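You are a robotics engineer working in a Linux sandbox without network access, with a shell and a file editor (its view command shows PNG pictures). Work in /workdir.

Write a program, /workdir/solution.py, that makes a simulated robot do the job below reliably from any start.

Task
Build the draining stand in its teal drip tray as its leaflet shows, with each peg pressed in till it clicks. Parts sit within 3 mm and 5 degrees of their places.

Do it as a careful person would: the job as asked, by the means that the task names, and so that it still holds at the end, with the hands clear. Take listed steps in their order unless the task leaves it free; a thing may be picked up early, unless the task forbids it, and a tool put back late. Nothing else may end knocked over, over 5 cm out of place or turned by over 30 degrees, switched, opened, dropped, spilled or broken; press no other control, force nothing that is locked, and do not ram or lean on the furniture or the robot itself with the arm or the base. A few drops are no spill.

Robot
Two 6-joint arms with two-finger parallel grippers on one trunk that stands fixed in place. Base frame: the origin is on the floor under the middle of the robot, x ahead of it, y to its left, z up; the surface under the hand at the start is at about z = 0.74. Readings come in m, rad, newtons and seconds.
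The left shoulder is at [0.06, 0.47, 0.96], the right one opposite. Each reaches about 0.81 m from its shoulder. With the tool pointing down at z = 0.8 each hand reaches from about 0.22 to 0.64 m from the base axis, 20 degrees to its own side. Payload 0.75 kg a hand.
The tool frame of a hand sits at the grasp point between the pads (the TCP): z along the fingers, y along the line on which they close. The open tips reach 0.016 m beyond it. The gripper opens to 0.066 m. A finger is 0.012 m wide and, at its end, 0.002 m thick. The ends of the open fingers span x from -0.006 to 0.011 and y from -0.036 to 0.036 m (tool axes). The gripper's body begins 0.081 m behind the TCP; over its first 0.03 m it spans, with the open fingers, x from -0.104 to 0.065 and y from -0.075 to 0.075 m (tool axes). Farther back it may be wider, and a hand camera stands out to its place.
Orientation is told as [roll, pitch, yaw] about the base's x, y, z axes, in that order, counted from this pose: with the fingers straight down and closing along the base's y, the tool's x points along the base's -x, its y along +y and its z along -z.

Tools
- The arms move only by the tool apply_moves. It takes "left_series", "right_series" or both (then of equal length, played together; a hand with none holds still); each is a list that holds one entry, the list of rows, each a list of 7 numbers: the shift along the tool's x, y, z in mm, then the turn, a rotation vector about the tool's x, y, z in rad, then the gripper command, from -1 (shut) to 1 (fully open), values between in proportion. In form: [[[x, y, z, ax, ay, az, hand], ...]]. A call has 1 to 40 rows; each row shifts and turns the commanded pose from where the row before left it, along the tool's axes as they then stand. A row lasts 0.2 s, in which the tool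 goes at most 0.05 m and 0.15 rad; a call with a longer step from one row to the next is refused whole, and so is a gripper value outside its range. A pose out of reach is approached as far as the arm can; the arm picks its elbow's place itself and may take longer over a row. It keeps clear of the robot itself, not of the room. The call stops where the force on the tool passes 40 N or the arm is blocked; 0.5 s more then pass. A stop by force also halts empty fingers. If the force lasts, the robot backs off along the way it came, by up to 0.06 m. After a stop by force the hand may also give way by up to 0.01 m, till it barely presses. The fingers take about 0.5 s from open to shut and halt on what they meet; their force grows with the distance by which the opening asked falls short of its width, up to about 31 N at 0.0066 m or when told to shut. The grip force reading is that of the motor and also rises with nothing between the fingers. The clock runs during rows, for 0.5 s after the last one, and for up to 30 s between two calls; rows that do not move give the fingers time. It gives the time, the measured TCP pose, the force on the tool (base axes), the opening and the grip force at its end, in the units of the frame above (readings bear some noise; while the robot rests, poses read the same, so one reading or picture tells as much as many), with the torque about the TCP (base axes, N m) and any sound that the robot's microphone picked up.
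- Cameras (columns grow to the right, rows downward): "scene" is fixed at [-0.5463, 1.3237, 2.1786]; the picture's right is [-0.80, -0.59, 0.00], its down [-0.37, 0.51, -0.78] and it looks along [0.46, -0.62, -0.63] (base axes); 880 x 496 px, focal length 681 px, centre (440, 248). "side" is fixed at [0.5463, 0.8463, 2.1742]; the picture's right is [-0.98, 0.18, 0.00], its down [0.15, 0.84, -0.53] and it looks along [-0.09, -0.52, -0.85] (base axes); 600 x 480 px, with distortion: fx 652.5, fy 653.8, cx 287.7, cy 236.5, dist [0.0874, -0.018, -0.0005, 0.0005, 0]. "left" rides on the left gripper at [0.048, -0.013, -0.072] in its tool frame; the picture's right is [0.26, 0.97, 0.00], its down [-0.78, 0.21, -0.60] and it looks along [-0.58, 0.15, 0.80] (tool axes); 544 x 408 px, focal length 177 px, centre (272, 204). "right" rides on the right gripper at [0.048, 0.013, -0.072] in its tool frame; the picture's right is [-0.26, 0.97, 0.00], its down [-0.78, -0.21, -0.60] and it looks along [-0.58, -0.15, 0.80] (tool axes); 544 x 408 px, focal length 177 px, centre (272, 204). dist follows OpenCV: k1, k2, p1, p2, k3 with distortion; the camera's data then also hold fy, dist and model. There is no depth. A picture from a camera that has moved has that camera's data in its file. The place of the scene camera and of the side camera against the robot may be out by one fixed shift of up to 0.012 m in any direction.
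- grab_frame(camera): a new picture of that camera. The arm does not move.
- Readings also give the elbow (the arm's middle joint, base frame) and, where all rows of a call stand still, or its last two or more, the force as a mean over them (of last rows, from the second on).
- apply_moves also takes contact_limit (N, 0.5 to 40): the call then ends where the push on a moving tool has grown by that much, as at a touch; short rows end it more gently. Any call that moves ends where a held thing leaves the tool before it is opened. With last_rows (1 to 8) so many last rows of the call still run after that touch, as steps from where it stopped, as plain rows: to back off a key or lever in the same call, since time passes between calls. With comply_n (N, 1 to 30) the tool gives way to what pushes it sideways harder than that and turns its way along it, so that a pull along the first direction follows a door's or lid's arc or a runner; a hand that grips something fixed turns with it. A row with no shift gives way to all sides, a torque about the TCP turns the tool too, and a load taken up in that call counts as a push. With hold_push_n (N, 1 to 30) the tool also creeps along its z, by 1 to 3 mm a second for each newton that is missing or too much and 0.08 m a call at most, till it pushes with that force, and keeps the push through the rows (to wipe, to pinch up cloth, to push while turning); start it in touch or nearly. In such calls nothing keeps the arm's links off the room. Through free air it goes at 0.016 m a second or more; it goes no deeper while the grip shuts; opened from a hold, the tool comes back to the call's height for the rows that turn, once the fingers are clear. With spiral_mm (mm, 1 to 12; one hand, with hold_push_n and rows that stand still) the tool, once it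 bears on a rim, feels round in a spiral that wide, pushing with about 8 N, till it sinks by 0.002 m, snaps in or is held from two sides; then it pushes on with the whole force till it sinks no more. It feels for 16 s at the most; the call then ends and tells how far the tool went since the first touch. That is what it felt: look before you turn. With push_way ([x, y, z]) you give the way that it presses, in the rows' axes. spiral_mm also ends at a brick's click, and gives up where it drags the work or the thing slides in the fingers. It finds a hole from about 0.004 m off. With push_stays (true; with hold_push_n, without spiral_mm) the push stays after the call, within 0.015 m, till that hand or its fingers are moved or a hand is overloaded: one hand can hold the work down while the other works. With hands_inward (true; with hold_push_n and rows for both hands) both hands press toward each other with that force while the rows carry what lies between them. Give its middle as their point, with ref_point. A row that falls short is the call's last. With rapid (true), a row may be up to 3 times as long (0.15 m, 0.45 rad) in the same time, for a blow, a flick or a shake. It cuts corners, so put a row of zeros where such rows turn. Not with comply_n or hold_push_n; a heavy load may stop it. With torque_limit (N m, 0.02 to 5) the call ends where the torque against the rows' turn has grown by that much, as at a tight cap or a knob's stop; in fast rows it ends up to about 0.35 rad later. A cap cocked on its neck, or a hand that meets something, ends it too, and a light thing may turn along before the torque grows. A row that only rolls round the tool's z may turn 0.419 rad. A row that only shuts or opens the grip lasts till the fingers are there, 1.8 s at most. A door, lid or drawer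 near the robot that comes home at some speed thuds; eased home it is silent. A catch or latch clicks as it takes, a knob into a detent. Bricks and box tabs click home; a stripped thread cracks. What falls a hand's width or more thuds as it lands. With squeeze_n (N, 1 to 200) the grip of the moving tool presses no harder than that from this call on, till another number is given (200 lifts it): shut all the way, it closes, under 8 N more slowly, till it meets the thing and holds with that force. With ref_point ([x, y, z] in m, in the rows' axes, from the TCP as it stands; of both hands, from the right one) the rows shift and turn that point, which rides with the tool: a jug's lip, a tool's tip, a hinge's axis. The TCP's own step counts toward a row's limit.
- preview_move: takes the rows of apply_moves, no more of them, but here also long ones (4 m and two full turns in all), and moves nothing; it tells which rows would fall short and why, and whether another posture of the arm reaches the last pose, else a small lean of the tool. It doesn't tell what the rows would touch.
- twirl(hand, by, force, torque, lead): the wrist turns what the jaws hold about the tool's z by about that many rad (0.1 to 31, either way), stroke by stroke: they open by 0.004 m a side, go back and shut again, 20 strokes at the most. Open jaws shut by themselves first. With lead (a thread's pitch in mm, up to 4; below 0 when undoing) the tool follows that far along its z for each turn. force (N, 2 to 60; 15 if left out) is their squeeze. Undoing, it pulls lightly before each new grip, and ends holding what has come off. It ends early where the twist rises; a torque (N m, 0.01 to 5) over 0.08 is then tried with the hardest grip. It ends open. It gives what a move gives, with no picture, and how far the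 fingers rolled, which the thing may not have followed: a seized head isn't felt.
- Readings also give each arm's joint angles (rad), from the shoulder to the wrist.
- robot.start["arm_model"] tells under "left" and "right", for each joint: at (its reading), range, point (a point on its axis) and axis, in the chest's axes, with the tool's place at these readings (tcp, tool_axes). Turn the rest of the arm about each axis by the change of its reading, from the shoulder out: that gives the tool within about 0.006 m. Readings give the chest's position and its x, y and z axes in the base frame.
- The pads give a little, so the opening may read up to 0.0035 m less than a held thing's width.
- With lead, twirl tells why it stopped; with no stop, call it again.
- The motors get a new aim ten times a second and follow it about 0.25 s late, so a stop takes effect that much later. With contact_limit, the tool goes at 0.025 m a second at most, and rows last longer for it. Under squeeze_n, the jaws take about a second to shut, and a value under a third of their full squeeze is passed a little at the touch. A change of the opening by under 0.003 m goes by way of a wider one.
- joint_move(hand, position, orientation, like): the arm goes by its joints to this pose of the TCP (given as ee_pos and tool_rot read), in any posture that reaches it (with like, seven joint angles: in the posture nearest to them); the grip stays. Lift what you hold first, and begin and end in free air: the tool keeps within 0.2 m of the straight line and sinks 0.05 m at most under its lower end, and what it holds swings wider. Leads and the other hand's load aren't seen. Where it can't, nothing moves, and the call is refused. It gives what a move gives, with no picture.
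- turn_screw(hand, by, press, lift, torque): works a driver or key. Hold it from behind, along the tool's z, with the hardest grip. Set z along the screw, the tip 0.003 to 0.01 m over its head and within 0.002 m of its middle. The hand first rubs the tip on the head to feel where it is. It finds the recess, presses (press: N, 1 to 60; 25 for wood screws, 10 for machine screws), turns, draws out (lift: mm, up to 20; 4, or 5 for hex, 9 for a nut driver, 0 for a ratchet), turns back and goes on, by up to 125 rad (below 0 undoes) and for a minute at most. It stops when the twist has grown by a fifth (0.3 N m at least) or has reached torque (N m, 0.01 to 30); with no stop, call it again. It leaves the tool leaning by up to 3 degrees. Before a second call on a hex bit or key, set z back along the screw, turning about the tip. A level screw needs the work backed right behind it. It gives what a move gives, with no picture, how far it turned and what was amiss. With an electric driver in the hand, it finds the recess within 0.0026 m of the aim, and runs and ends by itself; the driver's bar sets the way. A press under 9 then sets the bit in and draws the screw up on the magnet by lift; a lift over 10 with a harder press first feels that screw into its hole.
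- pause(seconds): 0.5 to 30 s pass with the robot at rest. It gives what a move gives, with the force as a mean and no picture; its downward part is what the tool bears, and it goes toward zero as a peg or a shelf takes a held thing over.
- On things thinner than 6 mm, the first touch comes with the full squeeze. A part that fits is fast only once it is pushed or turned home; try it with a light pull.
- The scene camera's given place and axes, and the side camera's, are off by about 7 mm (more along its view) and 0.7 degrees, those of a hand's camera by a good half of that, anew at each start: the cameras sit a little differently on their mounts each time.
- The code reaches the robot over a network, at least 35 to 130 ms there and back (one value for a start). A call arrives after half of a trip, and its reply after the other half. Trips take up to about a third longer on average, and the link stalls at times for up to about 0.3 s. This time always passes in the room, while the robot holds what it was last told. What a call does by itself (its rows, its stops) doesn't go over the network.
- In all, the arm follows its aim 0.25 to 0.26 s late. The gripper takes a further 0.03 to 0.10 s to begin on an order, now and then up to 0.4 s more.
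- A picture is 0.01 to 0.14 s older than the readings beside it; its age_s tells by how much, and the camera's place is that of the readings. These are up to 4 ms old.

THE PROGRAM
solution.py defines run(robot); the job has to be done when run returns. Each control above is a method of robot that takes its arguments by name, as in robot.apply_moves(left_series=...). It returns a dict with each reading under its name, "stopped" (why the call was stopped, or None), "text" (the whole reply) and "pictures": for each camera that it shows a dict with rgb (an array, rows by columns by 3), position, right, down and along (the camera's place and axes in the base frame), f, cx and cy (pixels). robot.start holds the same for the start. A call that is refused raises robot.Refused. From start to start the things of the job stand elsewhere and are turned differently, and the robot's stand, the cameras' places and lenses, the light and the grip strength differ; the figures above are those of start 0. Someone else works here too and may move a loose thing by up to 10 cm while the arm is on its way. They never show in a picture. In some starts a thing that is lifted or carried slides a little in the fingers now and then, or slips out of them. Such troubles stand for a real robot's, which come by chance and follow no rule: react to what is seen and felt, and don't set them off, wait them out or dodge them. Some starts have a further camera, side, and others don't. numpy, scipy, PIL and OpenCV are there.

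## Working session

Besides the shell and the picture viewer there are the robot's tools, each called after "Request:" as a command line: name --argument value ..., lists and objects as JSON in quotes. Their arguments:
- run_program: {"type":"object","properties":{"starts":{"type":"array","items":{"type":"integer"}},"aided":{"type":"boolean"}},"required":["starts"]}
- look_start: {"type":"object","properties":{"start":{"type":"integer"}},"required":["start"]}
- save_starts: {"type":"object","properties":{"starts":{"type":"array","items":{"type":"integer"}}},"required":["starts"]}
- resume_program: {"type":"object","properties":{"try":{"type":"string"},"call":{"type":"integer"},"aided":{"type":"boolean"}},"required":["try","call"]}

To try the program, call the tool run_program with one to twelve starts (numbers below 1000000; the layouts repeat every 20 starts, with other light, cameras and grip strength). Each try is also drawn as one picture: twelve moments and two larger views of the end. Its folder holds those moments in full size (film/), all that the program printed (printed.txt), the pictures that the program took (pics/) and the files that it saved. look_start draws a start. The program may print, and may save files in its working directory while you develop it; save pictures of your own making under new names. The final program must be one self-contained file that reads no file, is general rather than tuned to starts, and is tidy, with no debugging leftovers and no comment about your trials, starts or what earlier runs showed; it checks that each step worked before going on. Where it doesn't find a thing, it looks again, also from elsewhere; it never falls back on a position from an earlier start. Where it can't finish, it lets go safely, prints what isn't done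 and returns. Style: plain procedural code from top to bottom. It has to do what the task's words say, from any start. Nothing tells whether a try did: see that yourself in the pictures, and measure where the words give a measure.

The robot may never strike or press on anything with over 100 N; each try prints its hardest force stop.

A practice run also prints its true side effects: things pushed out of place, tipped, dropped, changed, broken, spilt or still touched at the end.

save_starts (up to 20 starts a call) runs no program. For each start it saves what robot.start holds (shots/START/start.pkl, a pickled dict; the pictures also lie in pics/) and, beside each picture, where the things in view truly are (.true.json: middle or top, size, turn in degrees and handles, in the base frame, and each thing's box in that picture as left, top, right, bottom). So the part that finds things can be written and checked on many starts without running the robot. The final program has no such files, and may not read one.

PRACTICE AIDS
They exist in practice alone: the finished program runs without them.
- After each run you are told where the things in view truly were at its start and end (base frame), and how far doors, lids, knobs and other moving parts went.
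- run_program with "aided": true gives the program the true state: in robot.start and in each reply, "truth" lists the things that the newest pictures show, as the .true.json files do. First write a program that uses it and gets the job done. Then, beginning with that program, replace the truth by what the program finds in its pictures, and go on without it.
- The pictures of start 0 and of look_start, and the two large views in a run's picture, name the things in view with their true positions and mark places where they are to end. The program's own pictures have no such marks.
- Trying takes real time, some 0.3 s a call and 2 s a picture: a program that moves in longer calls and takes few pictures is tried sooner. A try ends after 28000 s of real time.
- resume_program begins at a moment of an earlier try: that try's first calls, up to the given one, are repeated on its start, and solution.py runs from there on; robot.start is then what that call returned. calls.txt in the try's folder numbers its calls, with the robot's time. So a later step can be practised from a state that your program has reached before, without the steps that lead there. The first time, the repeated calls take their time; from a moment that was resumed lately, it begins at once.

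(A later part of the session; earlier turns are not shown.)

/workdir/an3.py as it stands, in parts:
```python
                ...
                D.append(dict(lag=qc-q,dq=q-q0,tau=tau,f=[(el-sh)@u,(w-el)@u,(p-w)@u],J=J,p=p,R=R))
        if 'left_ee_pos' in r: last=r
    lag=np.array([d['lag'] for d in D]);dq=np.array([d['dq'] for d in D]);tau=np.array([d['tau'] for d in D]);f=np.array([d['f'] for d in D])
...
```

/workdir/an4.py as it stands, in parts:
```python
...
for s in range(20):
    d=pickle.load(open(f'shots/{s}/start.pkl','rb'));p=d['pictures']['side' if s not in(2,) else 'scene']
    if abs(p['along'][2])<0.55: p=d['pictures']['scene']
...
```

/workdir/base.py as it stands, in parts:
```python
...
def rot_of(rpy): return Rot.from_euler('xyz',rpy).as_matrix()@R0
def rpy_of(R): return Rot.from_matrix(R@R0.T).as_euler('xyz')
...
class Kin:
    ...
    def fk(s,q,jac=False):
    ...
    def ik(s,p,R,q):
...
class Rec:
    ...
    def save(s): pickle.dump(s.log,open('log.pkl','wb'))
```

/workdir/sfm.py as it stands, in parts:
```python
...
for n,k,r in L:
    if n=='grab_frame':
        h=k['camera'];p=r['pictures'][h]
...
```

Request:
run_program --starts '[103]'

```text
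start 103: the program ran to its end; ended at 100 s after 112 calls; force stops 0; side effects: none; picture: runs/006_start103/film.png
truly, at the start (base frame, m): drip tray middle [0.459, -0.1, 0.747], turned -23.0 degrees; cross bearer middle [0.433, 0.188, 0.762], turned 3.0 degrees; cross bearer middle [0.436, 0.138, 0.762], turned 3.0 degrees; plate rail middle [0.491, 0.423, 0.753], turned -166.0 degrees; plate rail middle [0.43, 0.238, 0.761], turned 3.0 degrees; cup rail middle [0.427, 0.288, 0.761], turned 3.0 degrees; short peg middle [0.36, -0.366, 0.793], turned -88.0 degrees; short peg middle [0.362, -0.412, 0.793], turned -88.0 degrees; short peg middle [0.408, -0.364, 0.793], turned -88.0 degrees; short peg middle [0.41, -0.41, 0.793], turned -88.0 degrees; short peg middle [0.456, -0.362, 0.793], turned -88.0 degrees; short peg middle [0.458, -0.408, 0.793], turned -88.0 degrees; short peg middle [0.504, -0.36, 0.793], turned -88.0 degrees; short peg middle [0.506, -0.406, 0.793], turned -88.0 degrees; long peg middle [0.552, -0.358, 0.818], turned -88.0 degrees; long peg middle [0.554, -0.404, 0.818], turned -88.0 degrees
truly, at the end (base frame, m): drip tray middle [0.459, -0.1, 0.747], turned -23.0 degrees; cross bearer middle [0.433, 0.188, 0.762], turned 3.0 degrees; cross bearer middle [0.436, 0.138, 0.762], turned 3.0 degrees; plate rail middle [0.491, 0.423, 0.753], turned -166.0 degrees; plate rail middle [0.43, 0.238, 0.761], turned 3.0 degrees; cup rail middle [0.427, 0.288, 0.761], turned 3.0 degrees; short peg middle [0.36, -0.366, 0.793], turned -88.0 degrees; short peg middle [0.362, -0.412, 0.793], turned -88.0 degrees; short peg middle [0.408, -0.364, 0.793], turned -88.0 degrees; short peg middle [0.41, -0.41, 0.793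], turned -88.0 degrees; short peg middle [0.456, -0.362, 0.793], turned -88.0 degrees; short peg middle [0.458, -0.408, 0.793], turned -88.0 degrees; short peg middle [0.504, -0.36, 0.793], turned -88.0 degrees; short peg middle [0.506, -0.406, 0.793], turned -88.0 degrees; long peg middle [0.552, -0.358, 0.818], turned -88.0 degrees; long peg middle [0.554, -0.404, 0.818], turned -88.0 degrees
 -1.2  -2.3  -2.3  -2.3  -2.3  -2.3  -6.   -6.   -2.   -2.   -2.   -0.5  -2.3]
 [  0.    0.    2.9   2.9   1.4   1.4   1.4  -2.5  -3.1  -3.1  -3.1  -3.1   3.6   3.7   3.7   3.7   3.7   3.8   3.8   0.8   0.8   0.8  -0.4  -2.8]
 [  0.   -2.    8.7   8.7   8.2   8.2   8.2  18.2  18.2  18.2  18.2  18.2  30.5  28.5  28.5  28.5  28.5  39.   39.   40.   40.   40.   40.   48.2]
 [  0.    0.1  -0.6  -0.7  -0.   -0.   -0.2  -1.1  -1.3  -1.4  -1.6  -1.6  -3.3  -3.3  -3.3  -3.4  -3.6  -3.9  -4.   -3.8  -4.1  -4.1  -4.4  -4.3]
 [  0.    0.    0.8   0.8   0.6   0.9   0.9   0.3   0.   -0.4  -0.1  -0.3  -0.4  -0.3  -0.    0.    0.1  -0.1  -0.   -0.5  -0.7  -0.7  -1.6  -1.5]
 [  0.   -0.4  -1.1  -1.6  -1.9  -2.8  -3.3  -3.5  -2.8  -2.5  -2.9  -3.   -2.4  -2.8  -3.7  -4.2  -4.7  -4.6  -5.1  -4.6  -4.7  -4.7  -3.   -3.3]
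 [  0.   -0.7   0.7   0.8  -2.1  -2.1  -2.1   2.9   3.2   3.3   3.3   3.3  13.1  12.3  12.3  12.3  12.4  12.8  12.8  14.4  14.5  14.5  15.1  14.3]
 [  0.    0.3   6.5   6.9   7.2   7.8   8.2   3.7   2.2   2.3   2.5   2.7   8.6   8.9   9.5  10.   10.4  13.7  14.1   9.3   9.6   9.6   6.8   6.9]
 [  0.    2.5  -9.7  -9.8  -7.3  -7.2  -7.4 -21.2 -21.6 -21.8 -21.9 -21.9 -40.6 -38.2 -38.1 -38.2 -38.4 -49.6 -49.7 -51.5 -51.9 -51.9 -52.6 -60.6]]
repeat 1
[[ -2.1  -1.9  -2.9  -2.3  -2.3  -1.8  -2.2  -1.7]
 [ -2.5  -1.7  -2.4  -2.1  -1.9  -1.5  -1.9  -1.4]
 [ -6.3  -5.9  -5.9  -5.8  -6.2  -6.   -6.1  -5.7]
 [-14.7 -15.1 -13.7 -12.9 -13.7 -12.9 -12.9 -12.9]
 [  5.5   8.3   8.4   7.8   8.4   7.8   7.8   7.8]
 [  4.6   1.1   1.4   1.4   1.4   0.4   0.4   0.4]
 [  1.4   2.    2.    1.5   1.9   1.8   1.8   1.8]
 [  6.4   9.1   4.9   6.2   7.8   9.    7.3   9. ]
 [  8.4   1.5   9.5   6.9   5.3   2.6   6.    1.5]
 [ -7.3  -6.9  -5.3  -5.   -5.3  -5.5  -5.4  -5.5]
 [ -0.6   5.7   1.2   1.5   2.4   2.9   1.2   4. ]
 [ -0.1   4.2   2.9   2.3   2.9   3.9   3.8   4. ]]
repeat 8
[[ -1.7  -1.5  -1.4  -1.4  -1.   -1.1  -0.8  -0.8]
 [ -1.3  -1.2  -1.2  -1.3  -0.9  -0.8  -0.6  -0.6]
 [ -7.   -6.9  -6.1  -6.6  -6.7  -7.   -6.6  -6.3]
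 [-13.7 -12.9 -13.7 -13.7 -13.7 -12.9 -12.9 -13.1]
 [  8.4   7.8   8.5   8.5   8.5   7.8   7.8   9.2]
 [  0.4   0.4  -1.6  -1.6  -1.6  -1.6  -1.6  -1.3]
 [  2.    1.8   1.9   1.8   1.8   2.    1.9   1.6]
 [ 11.6  11.6  11.2  11.7  13.6  13.6  14.1  14.3]
 [  1.2   1.1  -1.2  -0.3  -3.5  -2.   -4.5  -6.1]
 [ -5.7  -5.4  -6.5  -6.4  -6.5  -6.3  -6.3  -5.2]
 [  2.6   1.8   5.5   4.    5.3   2.9   4.8   7.4]
 [  4.2   3.9   6.7   6.5   6.6   6.6   6.6   5.5]]
```

```bash
cd /workdir; cat runs/006_start103/printed.txt | tr -s ' '
```

```text
axis 0
[[ 0. 0.1 0.9 1.5 1.6 1.8 2. 2.3 3.2 3.4 3.5 4.8 4.9 5. 5.5 5.7 6. 6.4 6.9 7.5 7.7 8.6 8.7 9. ]
 [ 0. 0. -1. -0.5 -0.5 -0.4 -0.3 -0.5 -0.4 -0.4 -0.4 -0.3 -0.3 -0.3 -0.3 -0.2 0. -0.3 -0.8 -0.3 -0.2 -1.2 -1.1 -1. ]
 [ 0. 0. -0.5 -0.1 0. 0. 0. 0. 0. 0. 0.1 0.4 0.4 0.5 -0.3 -0.2 0.1 -0.1 -0.1 -0.6 -0.5 -1.3 -1.2 -1. ]
 [ 0. 0. -1.6 -1.6 -1.6 0. -1.6 -1.6 -1.6 -1.6 -1.6 -1.6 -1.6 -1.6 -1.6 -1.6 -1.6 -1.6 -0. -1.6 -1.6 -1.6 -1.6 -1.6]
 [ 0. 0. 1.3 1.3 1.3 0. 1.2 1.2 1.2 1.2 1.2 1.2 1.2 1.2 1.2 1.2 1.2 1.2 -0. 1.2 1.2 1.2 1.2 1.2]
 [ 0. 0. -1. -1. -1. 0. -0. -0. -0. -0. -0. -0. -0. -0. 1. 1. 1. 1. 1. -0. -0. -0. -0. -0. ]
 [ 0. -0.1 -2.5 -2.7 -2.8 -3.1 -3.2 -3.9 -5. -5.3 -5.5 -7.2 -7.3 -7.4 -8.2 -8.4 -8.5 -9.5 -11. -10.9 -11.1 -13.8 -13.8 -14. ]
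 [ 0. 0.2 1.6 3.4 3.5 3.2 4.9 5.1 7.4 7.8 7.9 10.6 10.9 11. 13.3 13.8 14.5 15.1 14.1 18.3 18.9 19.9 20.2 20.8]
 [ 0. -0.4 -1.4 -6.3 -6.8 -5.7 -9.3 -9.7 -13.8 -14.6 -15.2 -21.2 -21.7 -22.2 -23.5 -24.9 -27.2 -27.5 -25.2 -31.6 -32.9 -31.9 -32.8 -34.7]
 [ 0. 0. 0.2 0.1 0.1 1. 0.6 0.8 1.1 1.2 1.2 1.7 1.7 1.8 2.4 2.5 2.4 2.8 3.8 2.9 2.9 4. 3.9 4. ]
 [ 0. 0.2 1.9 4.9 5.3 2.7 6.5 6.7 8.6 9. 9.4 12.9 13.1 13.5 12.6 13.4 15.1 14.8 11.7 15.7 16.5 14.6 15.2 16.4]
 [ 0. -0.2 -1.6 -1.6 -1.7 -3.6 -3.3 -4.1 -5.4 -5.7 -5.8 -7.6 -7.8 -7.9 -10.1 -10.2 -10.3 -11.5 -13.7 -12. -12.1 -15.4 -15.4 -15.6]]
axis 2
[[ 0. -0.2 -0.2 -0.3 -0.4 -0.5 -0.5 -0.4 -0.7 -0.8 -0.8 -0.8 -0.7 -0.7 -0.9 -0.9 -0.9 -0.9 -0.7 -0.5 -0.6 -0.4 -0.6 -0.5]
 [ 0. 0. 0. -0.1 -0.1 -0.3 -0.2 0. -0.1 -0.1 0. 0. 0.3 0.4 0.4 0.2 0.2 0.2 0.5 0.7 0.8 1. 1. 1. ]
 [ 0. -0.2 -0.1 -1.2 -1.5 -2.7 -2.9 -3.1 -3.3 -3.4 -4. -4.4 -4.5 -4.9 -5.5 -7.2 -7.3 -7.4 -7.6 -7.7 -7.8 -8.2 -8.3 -9.2]
 [ 0. -0.8 0. -0.8 -0.8 -1.2 -2.7 -1.2 -1.2 -1.2 -1.2 -1.2 -1.2 -1.2 -1.2 -2.7 -2.7 -2.7 -1.2 -2.3 -1.2 -0.8 -0.8 -3.1]
 [ 0. 0.6 0. 0.6 0.6 3.4 4.6 3.4 3.4 3.4 3.4 3.4 3.4 3.4 3.4 4.6 4.6 4.6 3.4 1.9 3.4 0.6 0.6 2.5]
 [ 0. 0. 0. 0. 0. 0.6 0.6 0.6 0.6 0.6 0.6 0.6 0.6 0.6 0.6 0.6 0.6 0.6 0.6 0. 0.6 0. 0. 0. ]
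 [ 0. 0.3 0.3 0.3 0.5 -0.4 -0.1 -0.1 0.2 0.3 0.5 0.5 0.8 0.9 1.2 1. 1. 1. 1.1 1.9 1.4 2.1 2.4 2.4]
 [ 0. 0.4 -0.3 1.4 1.6 4. 5.5 5.5 4.9 4.8 5.9 6.5 7.6 8.4 8.8 12. 12.2 12.3 12.7 13.6 13.9 14.2 14. 17.1]
 [ 0. -0.1 0.9 1.7 2.4 2.1 -0.4 0.9 2.7 3.2 3.4 3.8 2.3 2.2 3.6 3.7 3.8 3.9 4.3 3.1 2.9 4.2 5.1 2. ]
 [ 0. -0.3 -0.1 -0.2 -0.2 2.4 1.9 2.3 2.3 2.2 2.2 2.3 2.1 2.1 2.1 1.9 1.9 1.9 2.3 -0.6 2.2 -0.2 -0.3 -0.9]
 [ 0. 0.7 -0.6 -2.1 -3. -2.8 0.1 -3.1 -4.3 -4.8 -6.1 -7. -6.6 -7.4 -9.2 -10.5 -10.7 -11. -13.8 -13.8 -13.6 -17.5 -18.1 -15.3]
 [ 0. 0.5 0.3 0.3 0.5 -2.2 -1.6 -1.8 -1.6 -1.4 -1.3 -1.4 -1. -0.9 -0.7 -0.8 -0.9 -0.9 -1.1 1.7 -0.8 1.5 1.8 2.2]]
axis 5
[[ 0. 0.1 -0.6 -0.5 -0.4 -0.3 -0.2 0.4 0.5 0.5 0.6 0.6 -0.7 -0.6 -0.5 -0.4 -0.3 -0.7 -0.6 -0.2 -0.1 -0.1 0. 0.1]
 [ 0. 0. -0.8 -0.8 -0.8 -0.7 -0.7 0.2 0.2 0.1 0.1 0.1 -0.4 -0.4 -0.3 -0.3 -0.3 -0.8 -0.8 0. -0.1 -0.1 -0.1 -0.1]
 [ 0. 0.1 -0.4 -0.3 -0.1 0. 0.1 0.8 0.8 0.9 0.9 1. 0.6 0.7 0.8 0.9 1. 0.9 1. 1.4 1.5 1.5 1.6 1.6]
 [ 0. 0. -5.4 -5.4 -6.6 -6.6 -6.6 -2. -1.2 -1.2 -1.2 -1.2 -2.3 -2.3 -2.3 -2.3 -2.3 -6. -6. -2. -2. -2. -0.5 -2.3]
 [ 0. 0. 2.9 2.9 1.4 1.4 1.4 -2.5 -3.1 -3.1 -3.1 -3.1 3.6 3.7 3.7 3.7 3.7 3.8 3.8 0.8 0.8 0.8 -0.4 -2.8]
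 [ 0. -2. 8.7 8.7 8.2 8.2 8.2 18.2 18.2 18.2 18.2 18.2 30.5 28.5 28.5 28.5 28.5 39. 39. 40. 40. 40. 40. 48.2]
 [ 0. 0.1 -0.6 -0.7 -0. -0. -0.2 -1.1 -1.3 -1.4 -1.6 -1.6 -3.3 -3.3 -3.3 -3.4 -3.6 -3.9 -4. -3.8 -4.1 -4.1 -4.4 -4.3]
 [ 0. 0. 0.8 0.8 0.6 0.9 0.9 0.3 0. -0.4 -0.1 -0.3 -0.4 -0.3 -0. 0. 0.1 -0.1 -0. -0.5 -0.7 -0.7 -1.6 -1.5]
 [ 0. -0.4 -1.1 -1.6 -1.9 -2.8 -3.3 -3.5 -2.8 -2.5 -2.9 -3. -2.4 -2.8 -3.7 -4.2 -4.7 -4.6 -5.1 -4.6 -4.7 -4.7 -3. -3.3]
 [ 0. -0.7 0.7 0.8 -2.1 -2.1 -2.1 2.9 3.2 3.3 3.3 3.3 13.1 12.3 12.3 12.3 12.4 12.8 12.8 14.4 14.5 14.5 15.1 14.3]
 [ 0. 0.3 6.5 6.9 7.2 7.8 8.2 3.7 2.2 2.3 2.5 2.7 8.6 8.9 9.5 10. 10.4 13.7 14.1 9.3 9.6 9.6 6.8 6.9]
 [ 0. 2.5 -9.7 -9.8 -7.3 -7.2 -7.4 -21.2 -21.6 -21.8 -21.9 -21.9 -40.6 -38.2 -38.1 -38.2 -38.4 -49.6 -49.7 -51.5 -51.9 -51.9 -52.6 -60.6]]
repeat 1
[[ -2.1 -1.9 -2.9 -2.3 -2.3 -1.8 -2.2 -1.7]
 [ -2.5 -1.7 -2.4 -2.1 -1.9 -1.5 -1.9 -1.4]
 [ -6.3 -5.9 -5.9 -5.8 -6.2 -6. -6.1 -5.7]
 [-14.7 -15.1 -13.7 -12.9 -13.7 -12.9 -12.9 -12.9]
 [ 5.5 8.3 8.4 7.8 8.4 7.8 7.8 7.8]
 [ 4.6 1.1 1.4 1.4 1.4 0.4 0.4 0.4]
 [ 1.4 2. 2. 1.5 1.9 1.8 1.8 1.8]
 [ 6.4 9.1 4.9 6.2 7.8 9. 7.3 9. ]
 [ 8.4 1.5 9.5 6.9 5.3 2.6 6. 1.5]
 [ -7.3 -6.9 -5.3 -5. -5.3 -5.5 -5.4 -5.5]
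 [ -0.6 5.7 1.2 1.5 2.4 2.9 1.2 4. ]
 [ -0.1 4.2 2.9 2.3 2.9 3.9 3.8 4. ]]
repeat 8
[[ -1.7 -1.5 -1.4 -1.4 -1. -1.1 -0.8 -0.8]
 [ -1.3 -1.2 -1.2 -1.3 -0.9 -0.8 -0.6 -0.6]
 [ -7. -6.9 -6.1 -6.6 -6.7 -7. -6.6 -6.3]
 [-13.7 -12.9 -13.7 -13.7 -13.7 -12.9 -12.9 -13.1]
 [ 8.4 7.8 8.5 8.5 8.5 7.8 7.8 9.2]
 [ 0.4 0.4 -1.6 -1.6 -1.6 -1.6 -1.6 -1.3]
 [ 2. 1.8 1.9 1.8 1.8 2. 1.9 1.6]
 [ 11.6 11.6 11.2 11.7 13.6 13.6 14.1 14.3]
 [ 1.2 1.1 -1.2 -0.3 -3.5 -2. -4.5 -6.1]
 [ -5.7 -5.4 -6.5 -6.4 -6.5 -6.3 -6.3 -5.2]
 [ 2.6 1.8 5.5 4. 5.3 2.9 4.8 7.4]
 [ 4.2 3.9 6.7 6.5 6.6 6.6 6.6 5.5]]
```

```bash
cd /workdir
mkdir -p src; cat > src/p1_geometry.py <<'E'
"""Builds the draining stand in its drip tray: bearers, plate rails, cup rail, long pegs, short pegs.

Both arms first measure their own errors on the tray's outline. Every part is then found by fitting
its edges in the hand cameras' pictures, looked at again before it is gripped and before it is set
down, and checked in its place afterwards. Lengths are in metres, poses are 4 x 4 matrices.
"""
import cv2
import numpy as np
from scipy.optimize import least_squares
from scipy.spatial.transform import Rotation

HANDS = ('left', 'right')
TABLE = 0.74
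MAT = 0.008
WIDTH = 0.020
NOTCH = 0.021
TRAY_SIZE = np.array([0.290, 0.210, 0.014])
TRAY_CORNER = 0.012
TRAY_FLOOR = 0.003
POCKETS = (-0.105, 0.105)
LANES = (-0.062, 0.0, 0.062)
HOLE_RADIUS = 0.0045
BARS = {
    'bearer': dict(length=0.180, height=0.028, notches=LANES, depth=0.008, notched=1, holes=()),
    'plate rail': dict(length=0.266, height=0.026, notches=POCKETS, depth=0.008, notched=-1,
                       holes=(-0.066, -0.022, 0.022, 0.066)),
    'cup rail': dict(length=0.266, height=0.026, notches=POCKETS, depth=0.008, notched=-1,
                     holes=(-0.0495, 0.0495)),
}
PEGS = {'long peg': 0.137, 'short peg': 0.087}
PEG_RADIUS = 0.0065
TENON = 0.015
DOWN = np.diag([-1.0, 1.0, -1.0])
UP = np.array([0.0, 0.0, 1.0])

ARMS = {}
WORLD = {}


# ---------------------------------------------------------------- poses

def pose(position=(0, 0, 0), turn=(0, 0, 0)):
    """A pose from a position and a rotation vector or matrix."""
    turn = np.asarray(turn, float)
    T = np.eye(4)
    T[:3, :3] = turn if turn.ndim == 2 else cv2.Rodrigues(turn)[0]
    T[:3, 3] = position
    return T


def inverse(T):
    return pose(-T[:3, :3].T @ T[:3, 3], T[:3, :3].T)


def rotation_vector(R):
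    return Rotation.from_matrix(R).as_rotvec()


def difference(A, B):
    """Shift and turn that lead from A to B, in A's axes."""
    D = inverse(A) @ B
    return np.r_[D[:3, 3], rotation_vector(D[:3, :3])]


def moved(T, step):
    return T @ pose(step[:3], step[3:])


def shifted(T, shift):
    return pose(shift) @ T


def carry(T, points):
    return np.asarray(points) @ T[:3, :3].T + T[:3, 3]


def unit(v):
    return v / np.maximum(np.linalg.norm(v, axis=-1, keepdims=True), 1e-12)


def heading(T):
    return np.arctan2(T[1, 0], T[0, 0])


def flat_pose(x, y, z, yaw):
    return pose((x, y, z), (0, 0, yaw))


# ---------------------------------------------------------------- arms

def new_arm(start, hand):
    """An arm's record. 'errors' holds base shift and turn, joint offsets and the camera's mounting."""
    model, chest = start['arm_model'][hand], np.array(start['chest position'])
    real = [i for i, axis in enumerate(model['axis']) if np.linalg.norm(axis) > 0.5]
    arm = dict(hand=hand, real=real, at=np.array(model['at'])[real], limits=np.array(model['range'])[real],
               points=np.array(model['point'])[real] + chest, axes=unit(np.array(model['axis'])[real]),
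               tool=pose(chest + model['tcp'], rotation_vector(np.array(model['tool_axes']).T)),
               errors=np.zeros(17), bias=np.zeros((6, 2)), way=np.zeros(6), grip=1.0, load=None)
    take_reading(arm, start)
    arm['mount'] = inverse(read_pose(start, hand)) @ camera_pose(start['pictures'][hand])
    arm['aim'] = arm['q'].copy()
    return arm


def read_pose(reply, hand):
    return pose(reply[hand + '_ee_pos'], Rotation.from_euler('xyz', reply[hand + '_tool_rot']).as_matrix() @ DOWN)


def camera_pose(picture):
    return pose(picture['position'], rotation_vector(np.array([picture[k] for k in ('right', 'down', 'along')]).T))


def take_reading(arm, reply):
    hand = arm['hand']
    rounded = np.array(reply[hand + '_joint angles'])[arm['real']]
    refined = joints_for(arm, read_pose(reply, hand), rounded, errors=np.zeros(17))
    arm['q'] = rounded if refined is None or np.abs(refined - rounded).max() > 0.02 else refined
    arm['opening'] = reply[hand + '_grip_width']


def chain(arm, q, errors=None):
    """The tool's pose at joint readings q, with each joint's axis and a point on it."""
    errors = arm['errors'] if errors is None else errors
    shoulder = arm['points'][1]
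    T = pose(shoulder + errors[:3], errors[3:6]) @ pose(-shoulder)
    axes, points = np.empty((6, 3)), np.empty((6, 3))
    for i, angle in enumerate(q + np.r_[0, errors[6:11]] - arm['at']):
        axes[i], points[i] = T[:3, :3] @ arm['axes'][i], carry(T, arm['points'][i])
        link = pose(turn=arm['axes'][i] * angle)
        link[:3, 3] = arm['points'][i] - link[:3, :3] @ arm['points'][i]
        T = T @ link
    return T @ arm['tool'], axes, points


def tool_pose(arm, q=None, errors=None):
    return chain(arm, arm['q'] if q is None else q, errors)[0]


def eye_in_tool(arm, errors=None):
    return moved(arm['mount'], (arm['errors'] if errors is None else errors)[11:])


def joints_for(arm, goal, seed, errors=None):
    """Joint readings near the seed that put the tool at the goal, or None."""
    q = np.array(seed, float)
    for _ in range(30):
        T, axes, points = chain(arm, q, errors)
        miss = np.r_[goal[:3, 3] - T[:3, 3], rotation_vector(goal[:3, :3] @ T[:3, :3].T)]
        if np.abs(miss).max() < 1e-6:
            return q
        J = np.vstack([np.cross(axes, T[:3, 3] - points).T, axes.T])
        step = np.linalg.solve(J.T @ J + 1e-7 * np.eye(6), J.T @ miss)
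        q += step * min(1.0, 0.4 / np.abs(step).max())
    return None

E
cat > src/p3_vision.py <<'E'

# ---------------------------------------------------------------- shapes

def segment(a, b):
    """Points along an edge, each with the edge's direction."""
    a, b = np.array(a, float), np.array(b, float)
    count = max(2, int(np.linalg.norm(b - a) / 0.004))
    along = (np.arange(count) + 1.0) / (count + 1.0)
    return np.c_[a + along[:, None] * (b - a), np.tile(unit(b - a), (count, 1))]


def arc(centre, radius, angles):
    c, s, zero = np.cos(angles), np.sin(angles), np.zeros(len(angles))
    return np.c_[centre + radius * np.c_[c, s, zero], -s, c, zero]


def bar_shape(length, height, notches, depth, notched, holes):
    """Edges and solid boxes of a bar: x along it, z up, origin in its middle."""
    top, floor, side = notched * height / 2, notched * (height / 2 - depth), WIDTH / 2
    cuts = [-length / 2] + [n + s * NOTCH / 2 for n in notches for s in (-1, 1)] + [length / 2]
    profile, boxes = [(-length / 2, -top)], [((-length / 2, -side, -top), (length / 2, side, floor))]
    for i, (a, b) in enumerate(zip(cuts, cuts[1:])):
        profile += [(a, floor if i % 2 else top), (b, floor if i % 2 else top)]
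        if i % 2 == 0:
            boxes.append(((a, -side, -top), (b, side, top)))
    profile.append((length / 2, -top))
    edges = []
    for (x0, z0), (x1, z1) in zip(profile, profile[1:] + profile[:1]):
        edges += [segment((x0, y, z0), (x1, y, z1)) for y in (-side, side)]
        edges.append(segment((x0, -side, z0), (x0, side, z0)))
    rims = [arc((x, 0, height / 2), HOLE_RADIUS, np.arange(12) * np.pi / 6) for x in holes]
    return dict(edges=np.vstack(edges), rims=np.vstack(rims) if rims else np.zeros((0, 6)),
                boxes=np.sort(np.array(boxes), axis=1))


def tray_shape():
    """The tray's outline, counter-clockwise, with the origin in the middle of its underside."""
    x, y = TRAY_SIZE[:2] / 2
    r = TRAY_CORNER
    edges = [segment((x, r - y, 0), (x, y - r, 0)), segment((x - r, y, 0), (r - x, y, 0)),
             segment((-x, y - r, 0), (-x, r - y, 0)), segment((r - x, -y, 0), (x - r, -y, 0))]
    return dict(edges=np.vstack(edges), boxes=np.array([((-x, -y, 0), (x, y, TRAY_SIZE[2]))]))


def peg_shape(length):
    """A peg stands along z with the origin at its tip."""
    r = PEG_RADIUS * 0.9
    return dict(boxes=np.array([((-r, -r, TENON), (r, r, length)), ((-r / 2, -r / 2, 0), (r / 2, r / 2, TENON))]))


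SHAPES = {'tray': tray_shape(), **{kind: bar_shape(**sizes) for kind, sizes in BARS.items()},
          **{kind: peg_shape(length) for kind, length in PEGS.items()}}
PLAIN, TEAL_EDGE, HOLE_EDGE = range(3)


def hidden(thing, eye, points, shrink=0.0):
    """Which points the thing's boxes hide from the eye."""
    back = inverse(thing['pose'])
    start = carry(back, eye)
    rays = (carry(back, points) - start)[:, None]
    rays = np.where(np.abs(rays) < 1e-9, 1e-9, rays)
    boxes = SHAPES[thing['kind']]['boxes']
    a, b = (boxes[:, 0] + shrink - start) / rays, (boxes[:, 1] - shrink - start) / rays
    enter, leave = np.minimum(a, b).max(2), np.maximum(a, b).min(2)
    return ((enter < leave) & (enter < 1) & (leave > 0)).any(1)


def outline(thing, eye):
    """The thing's edges as seen from the eye: points with directions in its own axes, and their sorts."""
    kind, shape = thing['kind'], SHAPES[thing['kind']]
    local = carry(inverse(thing['pose']), eye)
    if kind == 'tray':
        edges = shape['edges'].copy()
        facing_away = (np.cross(edges[:, 3:], UP) * (local - edges[:, :3])).sum(1) < 0
        edges[facing_away, 2] = TRAY_SIZE[2]
        return edges, np.full(len(edges), TEAL_EDGE)
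    edges = np.vstack([shape['edges'], shape['rims']])
    sorts = np.r_[np.full(len(shape['edges']), PLAIN), np.full(len(shape['rims']), HOLE_EDGE)]
    shown = ~hidden(thing, eye, carry(thing['pose'], edges[:, :3]), shrink=0.00005)
    return edges[shown], sorts[shown]


# ---------------------------------------------------------------- pictures

def make_view(picture, arm=None):
    """A picture made ready for measuring, with a mask of what the dark robot leaves free."""
    image = cv2.GaussianBlur(picture['rgb'].astype(np.float32), (0, 0), 0.7)
    image /= np.percentile(image.max(2), 85)
    red, green, blue = np.moveaxis(cv2.GaussianBlur(image, (0, 0), 1.0), 2, 0)
    bright, faint = np.maximum(np.maximum(red, green), blue), np.minimum(np.minimum(red, green), blue)
    dark = (bright < 0.16) | ((bright < 0.42) & (bright - faint < 0.03 + 0.3 * bright))
    dark = cv2.morphologyEx(dark.astype(np.uint8), cv2.MORPH_OPEN, np.ones((5, 5), np.uint8))
    _, patches, stats, _ = cv2.connectedComponentsWithStats(dark)
    robot = (dark > 0) & (stats[:, cv2.CC_STAT_AREA] > 600)[patches]
    free = cv2.distanceTransform(np.pad(~robot, 1).astype(np.uint8), cv2.DIST_L2, 3)[1:-1, 1:-1]
    teal = (np.minimum(green, 1.15 * blue) - red) / (green + red + 0.05) > 0.22
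    view = dict(image=image, free=free, teal=teal, f=picture['f'], pose=camera_pose(picture),
                centre=np.array([picture['cx'], picture['cy']]) - 0.5)
    if arm is not None:
        view['arm'] = arm
        view['q'] = joints_for(arm, view['pose'] @ inverse(arm['mount']), arm['q'], errors=np.zeros(17))
        view['q'] = arm['q'] if view['q'] is None else view['q']
        place_view(view)
    return view


def place_view(view):
    view['pose'] = tool_pose(view['arm'], view['q']) @ eye_in_tool(view['arm'])


def project(view, points):
    """Pixels of points; those behind the camera land outside the picture."""
    local = carry(inverse(view['pose']), points)
    depth = local[..., 2:]
    return np.where(depth > 0.01, local[..., :2] / np.maximum(depth, 0.01) * view['f'] + view['centre'], -1e4)


def sample(image, pixels):
    grid = np.ascontiguousarray(pixels, np.float32)
    grid = grid.reshape(len(grid), -1, 2)
    values = cv2.remap(image, grid, None, cv2.INTER_LINEAR, borderMode=cv2.BORDER_CONSTANT)
    return values.reshape(pixels.shape[:-1] + image.shape[2:])


# ---------------------------------------------------------------- fitting edges

def edge_marks(thing, view, others):
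    """The edge points that this view should show clearly, with their pixels and normals."""
    eye = view['pose'][:3, 3]
    edges, sorts = outline(thing, eye)
    points = carry(thing['pose'], edges[:, :3])
    pixels = project(view, points)
    along = unit(project(view, carry(thing['pose'], edges[:, :3] + 1e-4 * edges[:, 3:])) - pixels)
    normals = along @ np.array([[0.0, 1.0], [-1.0, 0.0]])
    keep = (sample(view['free'], pixels) > 4) & (np.linalg.norm(points - eye, axis=1) < 0.6)
    for other in others:
        if other is not thing and keep.any():
            keep[keep] = ~hidden(other, eye, points[keep], shrink=-0.001)
    edges, sorts, pixels, along, normals = (a[keep] for a in (edges, sorts, pixels, along, normals))
    gaps = pixels[None] - pixels[:, None]
    across, lengthwise = np.abs((gaps * normals[:, None]).sum(2)), np.abs((gaps * along[:, None]).sum(2))
    apart = np.linalg.norm(np.cross(edges[None, :, :3] - edges[:, None, :3], edges[:, None, 3:]), axis=2)
    crowded = (across < 2.5) & (lengthwise < 5) & (apart > 0.003) & (np.abs(along @ along.T) > 0.8)
    keep = ~crowded.any(1) | (sorts != PLAIN)
    return edges[keep, :3], sorts[keep], pixels[keep], normals[keep]


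def find_edges(view, sorts, pixels, normals, reach):
    """For each mark, how far along its normal the picture's edge lies, and how sharp that edge is."""
    step = 0.5 if reach < 10 else 1.0
    offsets = np.arange(-reach - 2 * step, reach + 2.5 * step, step)
    line = pixels[:, None] + offsets[:, None] * normals[:, None]
    aside = 1.3 * normals[:, None, ::-1] * (-1, 1) * (sorts != HOLE_EDGE)[:, None, None]
    colours = sum(sample(view['image'], line + k * aside) for k in (-1, 0, 1)) / 3
    slope = (colours[:, 2:] - colours[:, :-2]) / (2 * step)
    sharp = np.linalg.norm(slope, axis=2) / np.sqrt(3)
    sharp[sorts == TEAL_EDGE] = (slope @ (1, -0.5, -0.5))[sorts == TEAL_EDGE]
    sharp[sorts == HOLE_EDGE] = slope.mean(2)[sorts == HOLE_EDGE]
    before, middle, after = sharp[:, :-2], sharp[:, 1:-1], sharp[:, 2:]
    offsets = offsets[2:-2]
    peaks = (middle >= before) & (middle > after) & (sample(view['free'], line[:, 2:-2]) > 3)
    merit = np.where(peaks, np.sqrt(np.maximum(middle, 0)), 0) * np.exp(-0.5 * (offsets / reach) ** 2)
    best = np.arange(len(pixels)), merit.argmax(1)
    bend = np.minimum(before[best] + after[best] - 2 * middle[best], -1e-9)
    found = offsets[best[1]] + step * np.clip(0.5 * (before[best] - after[best]) / bend, -1, 1)
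    return found, np.where(peaks[best], middle[best], 0)


def fit(thing, views, spread, reaches=(5, 3, 2, 2), others=()):
    """Moves a copy of the thing till its edges meet the pictures'. spread is how far it may be off, in
    its own axes. The copy also tells the share of edges met, their number and the pose's information."""
    prior = thing['pose']
    others = [other for other in others if other is not thing]
    thing = dict(thing, met=0.0, marks=0, information=np.zeros((6, 6)))
    stiffness = np.diag(1 / np.asarray(spread, float) ** 2)
    for reach in reaches:
        rows, misses, weights = [], [], []
        for view in views:
            points, sorts, pixels, normals = edge_marks(thing, view, others)
            if len(points) == 0:
                continue
            found, sharp = find_edges(view, sorts, pixels, normals, reach)
            relative = inverse(view['pose']) @ thing['pose']
            local = carry(relative, points)
            pull = np.c_[normals, -(normals * local[:, :2]).sum(1) / local[:, 2]] * view['f'] / local[:, 2:]
            pull = pull @ relative[:3, :3]
            rows.append(np.c_[pull, np.cross(points, pull)])
            misses.append(found)
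            weights.append(np.clip((sharp - np.where(sorts == TEAL_EDGE, 0.02, 0.006)) / 0.025, 0, 1))
        if not rows:
            return dict(thing, met=0.0, marks=0)
        rows, misses, weights = np.vstack(rows), np.concatenate(misses), np.concatenate(weights)
        scale = 4.0 * min(1.0, 40 * np.sqrt(len(views)) / max(weights.sum(), 1.0))
        drift, step = difference(prior, thing['pose']), np.zeros(6)
        for width in np.geomspace(reach, max(0.5, reach / 6), 5):
            trust = scale * weights / (1 + ((misses - rows @ step) / width) ** 2) ** 2
            information = rows.T @ (rows * trust[:, None])
            step = np.linalg.solve(information + stiffness, rows.T @ (trust * misses) - stiffness @ drift)
        left = misses - rows @ step
        thing.update(pose=moved(thing['pose'], step), information=information, marks=len(left),
                     met=float(np.mean((np.abs(left) < 0.9) * np.minimum(2 * weights, 1))))
    return thing

E
cat > dev.py <<'E'
# offline helpers
import pickle,glob,sys,time
import numpy as np,cv2
np.set_printoptions(linewidth=200,suppress=True,precision=2)
for _f in sorted(glob.glob('/workdir/src/p*.py')): exec(compile(open(_f).read(),_f,'exec'))
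def load(run): return pickle.load(open(f'/workdir/runs/{run}/log.pkl','rb'))
def draw(view,things,others=(),sc=2,rot=True,reach=3,crop=None):
    im=np.clip(view['image']*200,0,255).astype(np.uint8)[...,::-1].copy()
    im[(view['free']<=0),2]+=40
    im=cv2.resize(im,None,fx=sc,fy=sc,interpolation=cv2.INTER_CUBIC)
    for t in things:
        P,S,px,n=edge_marks(t,view,others)
        if not len(P): continue
        f,sh=find_edges(view,S,px,n,reach)
        for p,a,b in zip(px,f,sh):
            c=(0,255,0) if abs(a)<0.9 and b>0.012 else (0,0,255)
            cv2.circle(im,tuple(int(x) for x in np.round(((p+0.5)*sc-0.5)*16)),int(16*max(0.6,sc*0.35)),c,-1,cv2.LINE_AA,4)
    if crop: im=im[int(crop[1]*sc):int(crop[3]*sc),int(crop[0]*sc):int(crop[2]*sc)]
    return im[::-1,::-1].copy() if rot else im
def sheet(ims,cols,out='v/a.png',labels=None):
    h=max(i.shape[0] for i in ims);w=max(i.shape[1] for i in ims);M=np.zeros((-(-len(ims)//cols)*h,cols*w,3),np.uint8)
    for k,i in enumerate(ims):
        i=i.copy()
        if labels: cv2.putText(i,str(labels[k]),(3,14),0,0.5,(0,255,255),1)
        M[(k//cols)*h:(k//cols)*h+i.shape[0],(k%cols)*w:(k%cols)*w+i.shape[1]]=i
    cv2.imwrite('/workdir/'+out,M)
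def views_of(L):
    for h in HANDS: ARMS[h]=new_arm(L[0][2],h)
    V=[]
    for i,(n,k,r) in enumerate(L):
        if n=='grab_frame':
            c=k['camera'];V.append(make_view(r['pictures'][c],ARMS.get(c)));V[-1]['call']=i;V[-1]['tag']=k.get('tag')
        elif 'left_ee_pos' in r:
            for h in HANDS: take_reading(ARMS[h],r)
    return V
E
cat > t1.py <<'E'
from dev import *
L=load('004_start25');V=views_of(L)
W,_=pickle.load(open('v/w25.pkl','rb'))
for v,w in zip(V,W): v['pose']=pose(w['Cw'],w['Rw']);v['f']+=w['k'][0];v['centre']=v['centre']+w['k'][1:3]
pickle.dump([v['pose'] for v in V],open('v/p25.pkl','wb'))
t0=time.time()
tray=fit(dict(kind='tray',pose=flat_pose(0.437,-0.074,TABLE,np.radians(-70))),V,[.01]*3+[.03]*3,(10,5,3,2))
print(time.time()-t0,tray['pose'][:3,3]*1000,tray['met'],tray['marks'])
bars=[dict(kind=k,pose=flat_pose(x,y,z,np.radians(a))) for k,x,y,z,a in(('bearer',.46,.205,.762,0),('bearer',.46,.155,.762,0),('plate rail',.429,.442,.753,7),('plate rail',.46,.255,.761,0),('cup rail',.561,.317,.761,-176))]
G=pose([.437,-.074,0],[0,0,0.017])@pose([-.437,.074,0])
for b in bars: b['pose']=shifted(G@b['pose'],tray['pose'][:3,3]-[0.437,-0.074,TABLE])
for i,b in enumerate(bars):
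    b.update(fit(b,V[:30],[.01]*3+[.03]*3,(6,5,3,2),bars));print(b['kind'],b['pose'][:3,3]*1000,b['met'],b['marks'])
sheet([draw(V[i],[tray]+bars,bars,1.5) for i in(0,2,3,32)],2)
pickle.dump((tray,bars),open('v/t25.pkl','wb'))
E
python3 t1.py
```

```text
1.6245548725128174 [441.82 -73.54 738.59] 0.7759094301369553 7169
bearer [459.21 205.11 761.12] 0.915687897055322 1409
bearer [459.78 155.23 761.58] 0.8930684508470569 2183
plate rail [424.03 441.8  752.3 ] 0.9187496640717752 1514
plate rail [458.4  255.11 760.63] 0.9279010688537073 1591
cup rail [558.07 318.82 760.56] 0.8615740336142942 1606
```

View /workdir/v/a.png

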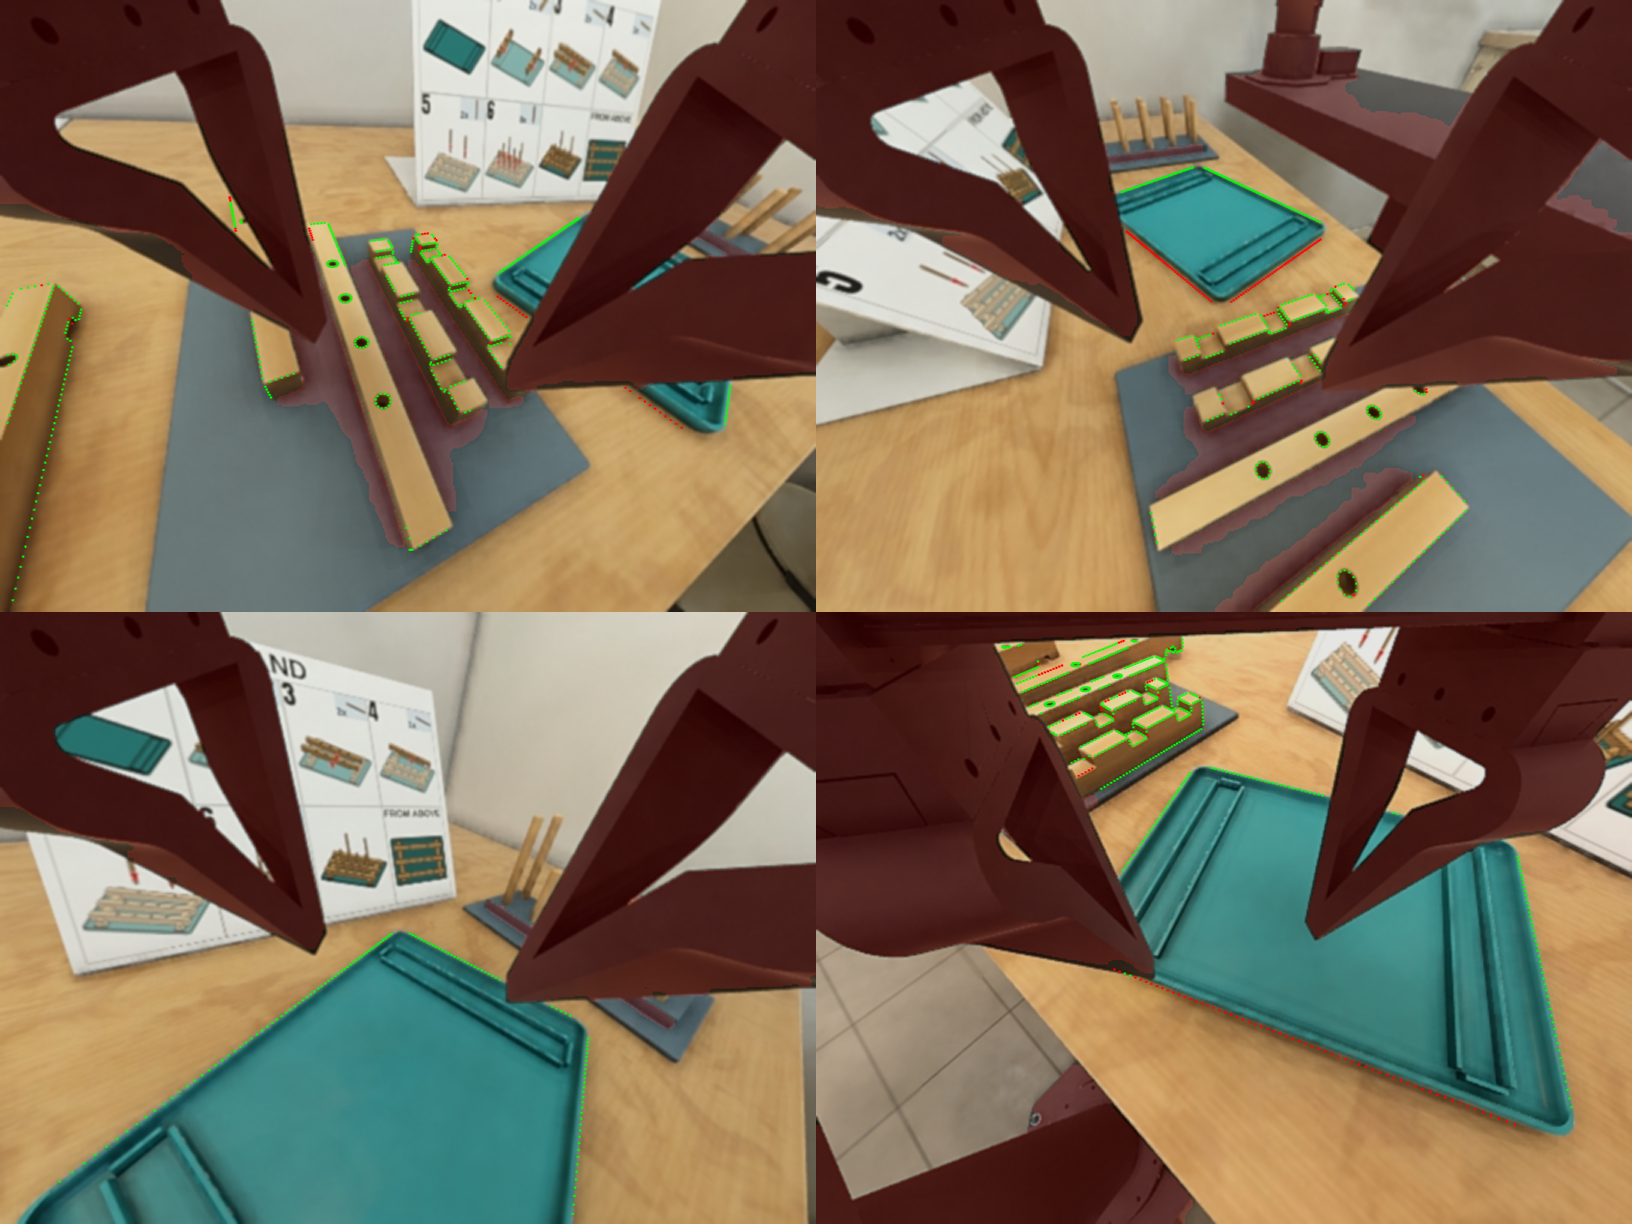

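```bash
cd /workdir; cat > t2.py <<'E'
from dev import *
L=load('004_start25');V=views_of(L)
W,_=pickle.load(open('v/w25.pkl','rb'))
for v,w in zip(V,W): v['pose']=pose(w['Cw'],w['Rw']);v['f']+=w['k'][0];v['centre']=v['centre']+w['k'][1:3]
tray,bars=pickle.load(open('v/t25.pkl','rb'))
tray['pose']=flat_pose(*tray['pose'][:2,3],TABLE,heading(tray['pose']))
D=[]
for v in V:
    P,S,px,n=edge_marks(tray,v,bars)
    if not len(P): continue
    f,sh=find_edges(v,S,px,n,6)
    u=px+f[:,None]*n;ray=np.c_[(u-v['centre'])/v['f'],np.ones(len(u))]
    Tr=inverse(tray['pose'])@v['pose'];ray=ray@Tr[:3,:3].T;C=Tr[:3,3]
    for p,r,s in zip(P,ray,sh):
        ax=0 if abs(abs(p[0])-0.145)<1e-6 else 1
        o=np.eye(3)[ax]*np.sign(p[ax])
        ang=np.arctan2(r@o,-r[2])   # >0: looking outward (far side)
        if s>0.06 and np.linalg.norm(p-C)<0.33:
            t=(0.014-C[2])/r[2];D.append((ax,np.sign(p[ax]),ang,(C+t*r)@o-TRAY_SIZE[ax]/2))
D=np.array(D)
for a in range(-70,70,10):
    s=f'{a+5:4d} tan {np.tan(np.radians(a+5)):5.2f}'
    for ax in(0,1):
        for sg in(-1,1):
            m=(D[:,0]==ax)&(D[:,1]==sg)&(np.abs(np.degrees(D[:,2])-a-5)<5)
            s+=f' {np.median(D[m,3])*1000:6.2f}({m.sum():3d})' if m.sum()>5 else ' '*12
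    print(s)
# bar sizes
def cost(kind,which,**ch):
    global NOTCH
    sz=dict(BARS[kind]);import dev
    old=dev.NOTCH
    if 'NOTCH' in ch: dev.NOTCH=ch.pop('NOTCH')
    sz.update(ch);SHAPES[kind]=bar_shape(**sz);dev.NOTCH=old;c=[]
    for i in which:
        for v in V[:30]:
            if np.linalg.norm(v['pose'][:3,3]-bars[i]['pose'][:3,3])>0.3: continue
            P,S,px,n=edge_marks(bars[i],v,bars)
            if len(P):
                f,sh=find_edges(v,S,px,n,3);c.append(np.exp(-f**2/0.5)*(sh>0.012))
    return round(np.concatenate(c).mean(),4)
print('depth b',[(d,cost('bearer',[0,1],depth=d/1000)) for d in(6,7,8,9,10,11)])
print('notch b',[(d,cost('bearer',[0,1],NOTCH=d/1000)) for d in(20,20.5,21,21.5,22,23)])
print('lane b',[(d,cost('bearer',[0,1],notches=(-d/1000,0,d/1000))) for d in(61,61.5,62,62.5,63)])
print('depth r',[(d,cost('plate rail',[2,3],depth=d/1000)) for d in(5,6,7,8,9,10,11)])
print('cup',[(d,cost('cup rail',[4],holes=(-d/1000,d/1000))) for d in(48,48.5,49,49.5,50,50.5)])
print('plate',[(d,cost('plate rail',[2,3],holes=np.array([-1.5,-.5,.5,1.5])*d/1000)) for d in(43.5,44,44.5)])
E
python3 t2.py
cat > exp6.py <<'E'
def run(robot):
    robot=Rec(robot)
    try: main(robot)
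    finally: robot.save()
def main(robot):
    r=robot.start
    rng=np.random.default_rng(2)
    KK={}
    for h,sy in (('left',1),('right',-1)):
        K=KK[h]=Kin(robot.start['arm_model'][h],np.array(r['chest position']))
        q=np.array(r[h+'_joint angles'])[K.idx]
        n=0
        while n<12:
            p=np.array([rng.uniform(0.3,0.5),sy*rng.uniform(-0.05,0.15),rng.uniform(0.88,0.96)])
            if p[1]<-0.13: p[2]=rng.uniform(0.95,1.0)
            az=np.arctan2(p[1]-0.47*sy,p[0]-0.06)
            lean=rng.uniform(-0.2,0.6)
            R=Rot.from_euler('z',az+rng.uniform(-0.5,0.5)).as_matrix()@rot_of([0,-lean,0])@Rot.from_euler('z',rng.uniform(-1.5,1.5)*(lean<0.35)).as_matrix()
            q1=K.ik(p,R,q)
            if np.linalg.norm(K.fk(q1)[0]-p)>1e-4 or (q1<K.rng[:,0]+0.15).any() or (q1>K.rng[:,1]-0.15).any() or abs(q1[3])>1.3 or abs(q1[4])<0.3: continue
            try: r=robot.joint_move(hand=h,position=p.tolist(),orientation=rpy_of(R).tolist())
            except robot.Refused as e: continue
            robot.pause(seconds=0.5);robot.tag='cal'
            robot.grab_frame(camera=h);n+=1
        r=robot.joint_move(hand=h,position=[0.35,0.45*sy,1.02],orientation=[0,0,0])
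    robot.tag='hand'
    K=KK['left'];K2=KK['right']
    for p,rpy in(([0.36,-0.09,1.0],[0,-0.8,1.45]),([0.36,-0.1,1.1],[0,-0.6,1.45])):
        p2=np.array([0.36,0.08,0.97]);R2=rot_of([0,0,-0.9])
        q=K.ik(p2,R2,[0.8,0.4,1.2,0,1.3,0]);q[5]=-2.9;p2,R2=K.fk(q)
        robot.joint_move(hand='left',position=p2.tolist(),orientation=rpy_of(R2).tolist(),like=[q[0],q[1],0,*q[2:]])
        robot.joint_move(hand='right',position=p,orientation=rpy)
        for i in range(15):
            robot.pause(seconds=0.5)
            robot.grab_frame(camera='right')
            if i<14: robot.apply_moves(left_series=[[[0,0,0,0,0,-0.2*np.sign(np.dot(K.ax[5],K.R[:,2]))*-1,1]]*2])
E
cat base.py exp6.py > solution.py
```

```text
 -65 tan -2.14                                                
 -55 tan -1.43  12.73( 70)                                    
 -45 tan -1.00   8.64(125)                                    
 -35 tan -0.70   4.96(149)                           3.64( 13)
 -25 tan -0.47   2.99( 33)               3.74( 25)            
 -15 tan -0.27   0.80( 73)   0.36( 43)   1.06(173)   0.36( 71)
  -5 tan -0.09  -0.14( 46)  -0.08(177)   0.47(315)  -0.06( 48)
   5 tan  0.09  -0.24(123)  -0.55( 93)  -0.36(194)  -0.31( 60)
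  15 tan  0.27  -0.28( 23)  -0.67( 10)  -0.60(173)  -0.72(128)
  25 tan  0.47  -0.82( 84)  -1.00( 53)  -0.75(108)  -0.95(157)
  35 tan  0.70  -1.26( 76)  -1.20( 46)  -0.95( 30)  -1.22(190)
  45 tan  1.00  -1.34(127)  -1.70(187)              -1.39(373)
  55 tan  1.43  -0.94( 16)              -1.65( 27)  -1.26(220)
  65 tan  2.14              -2.44( 36)                        
depth b [(6, np.float64(0.5707)), (7, np.float64(0.6326)), (8, np.float64(0.7111)), (9, np.float64(0.682)), (10, np.float64(0.6211)), (11, np.float64(0.5836))]
notch b [(20, np.float64(0.6648)), (20.5, np.float64(0.7021)), (21, np.float64(0.7111)), (21.5, np.float64(0.6959)), (22, np.float64(0.6632)), (23, np.float64(0.5731))]
lane b [(61, np.float64(0.628)), (61.5, np.float64(0.6926)), (62, np.float64(0.7111)), (62.5, np.float64(0.6633)), (63, np.float64(0.6094))]
depth r [(5, np.float64(0.7512)), (6, np.float64(0.7527)), (7, np.float64(0.7591)), (8, np.float64(0.7521)), (9, np.float64(0.7478)), (10, np.float64(0.7463)), (11, np.float64(0.7451))]
cup [(48, np.float64(0.7118)), (48.5, np.float64(0.7281)), (49, np.float64(0.7495)), (49.5, np.float64(0.7745)), (50, np.float64(0.7831)), (50.5, np.float64(0.769))]
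plate [(43.5, np.float64(0.7273)), (44, np.float64(0.7521)), (44.5, np.float64(0.7116))]
```

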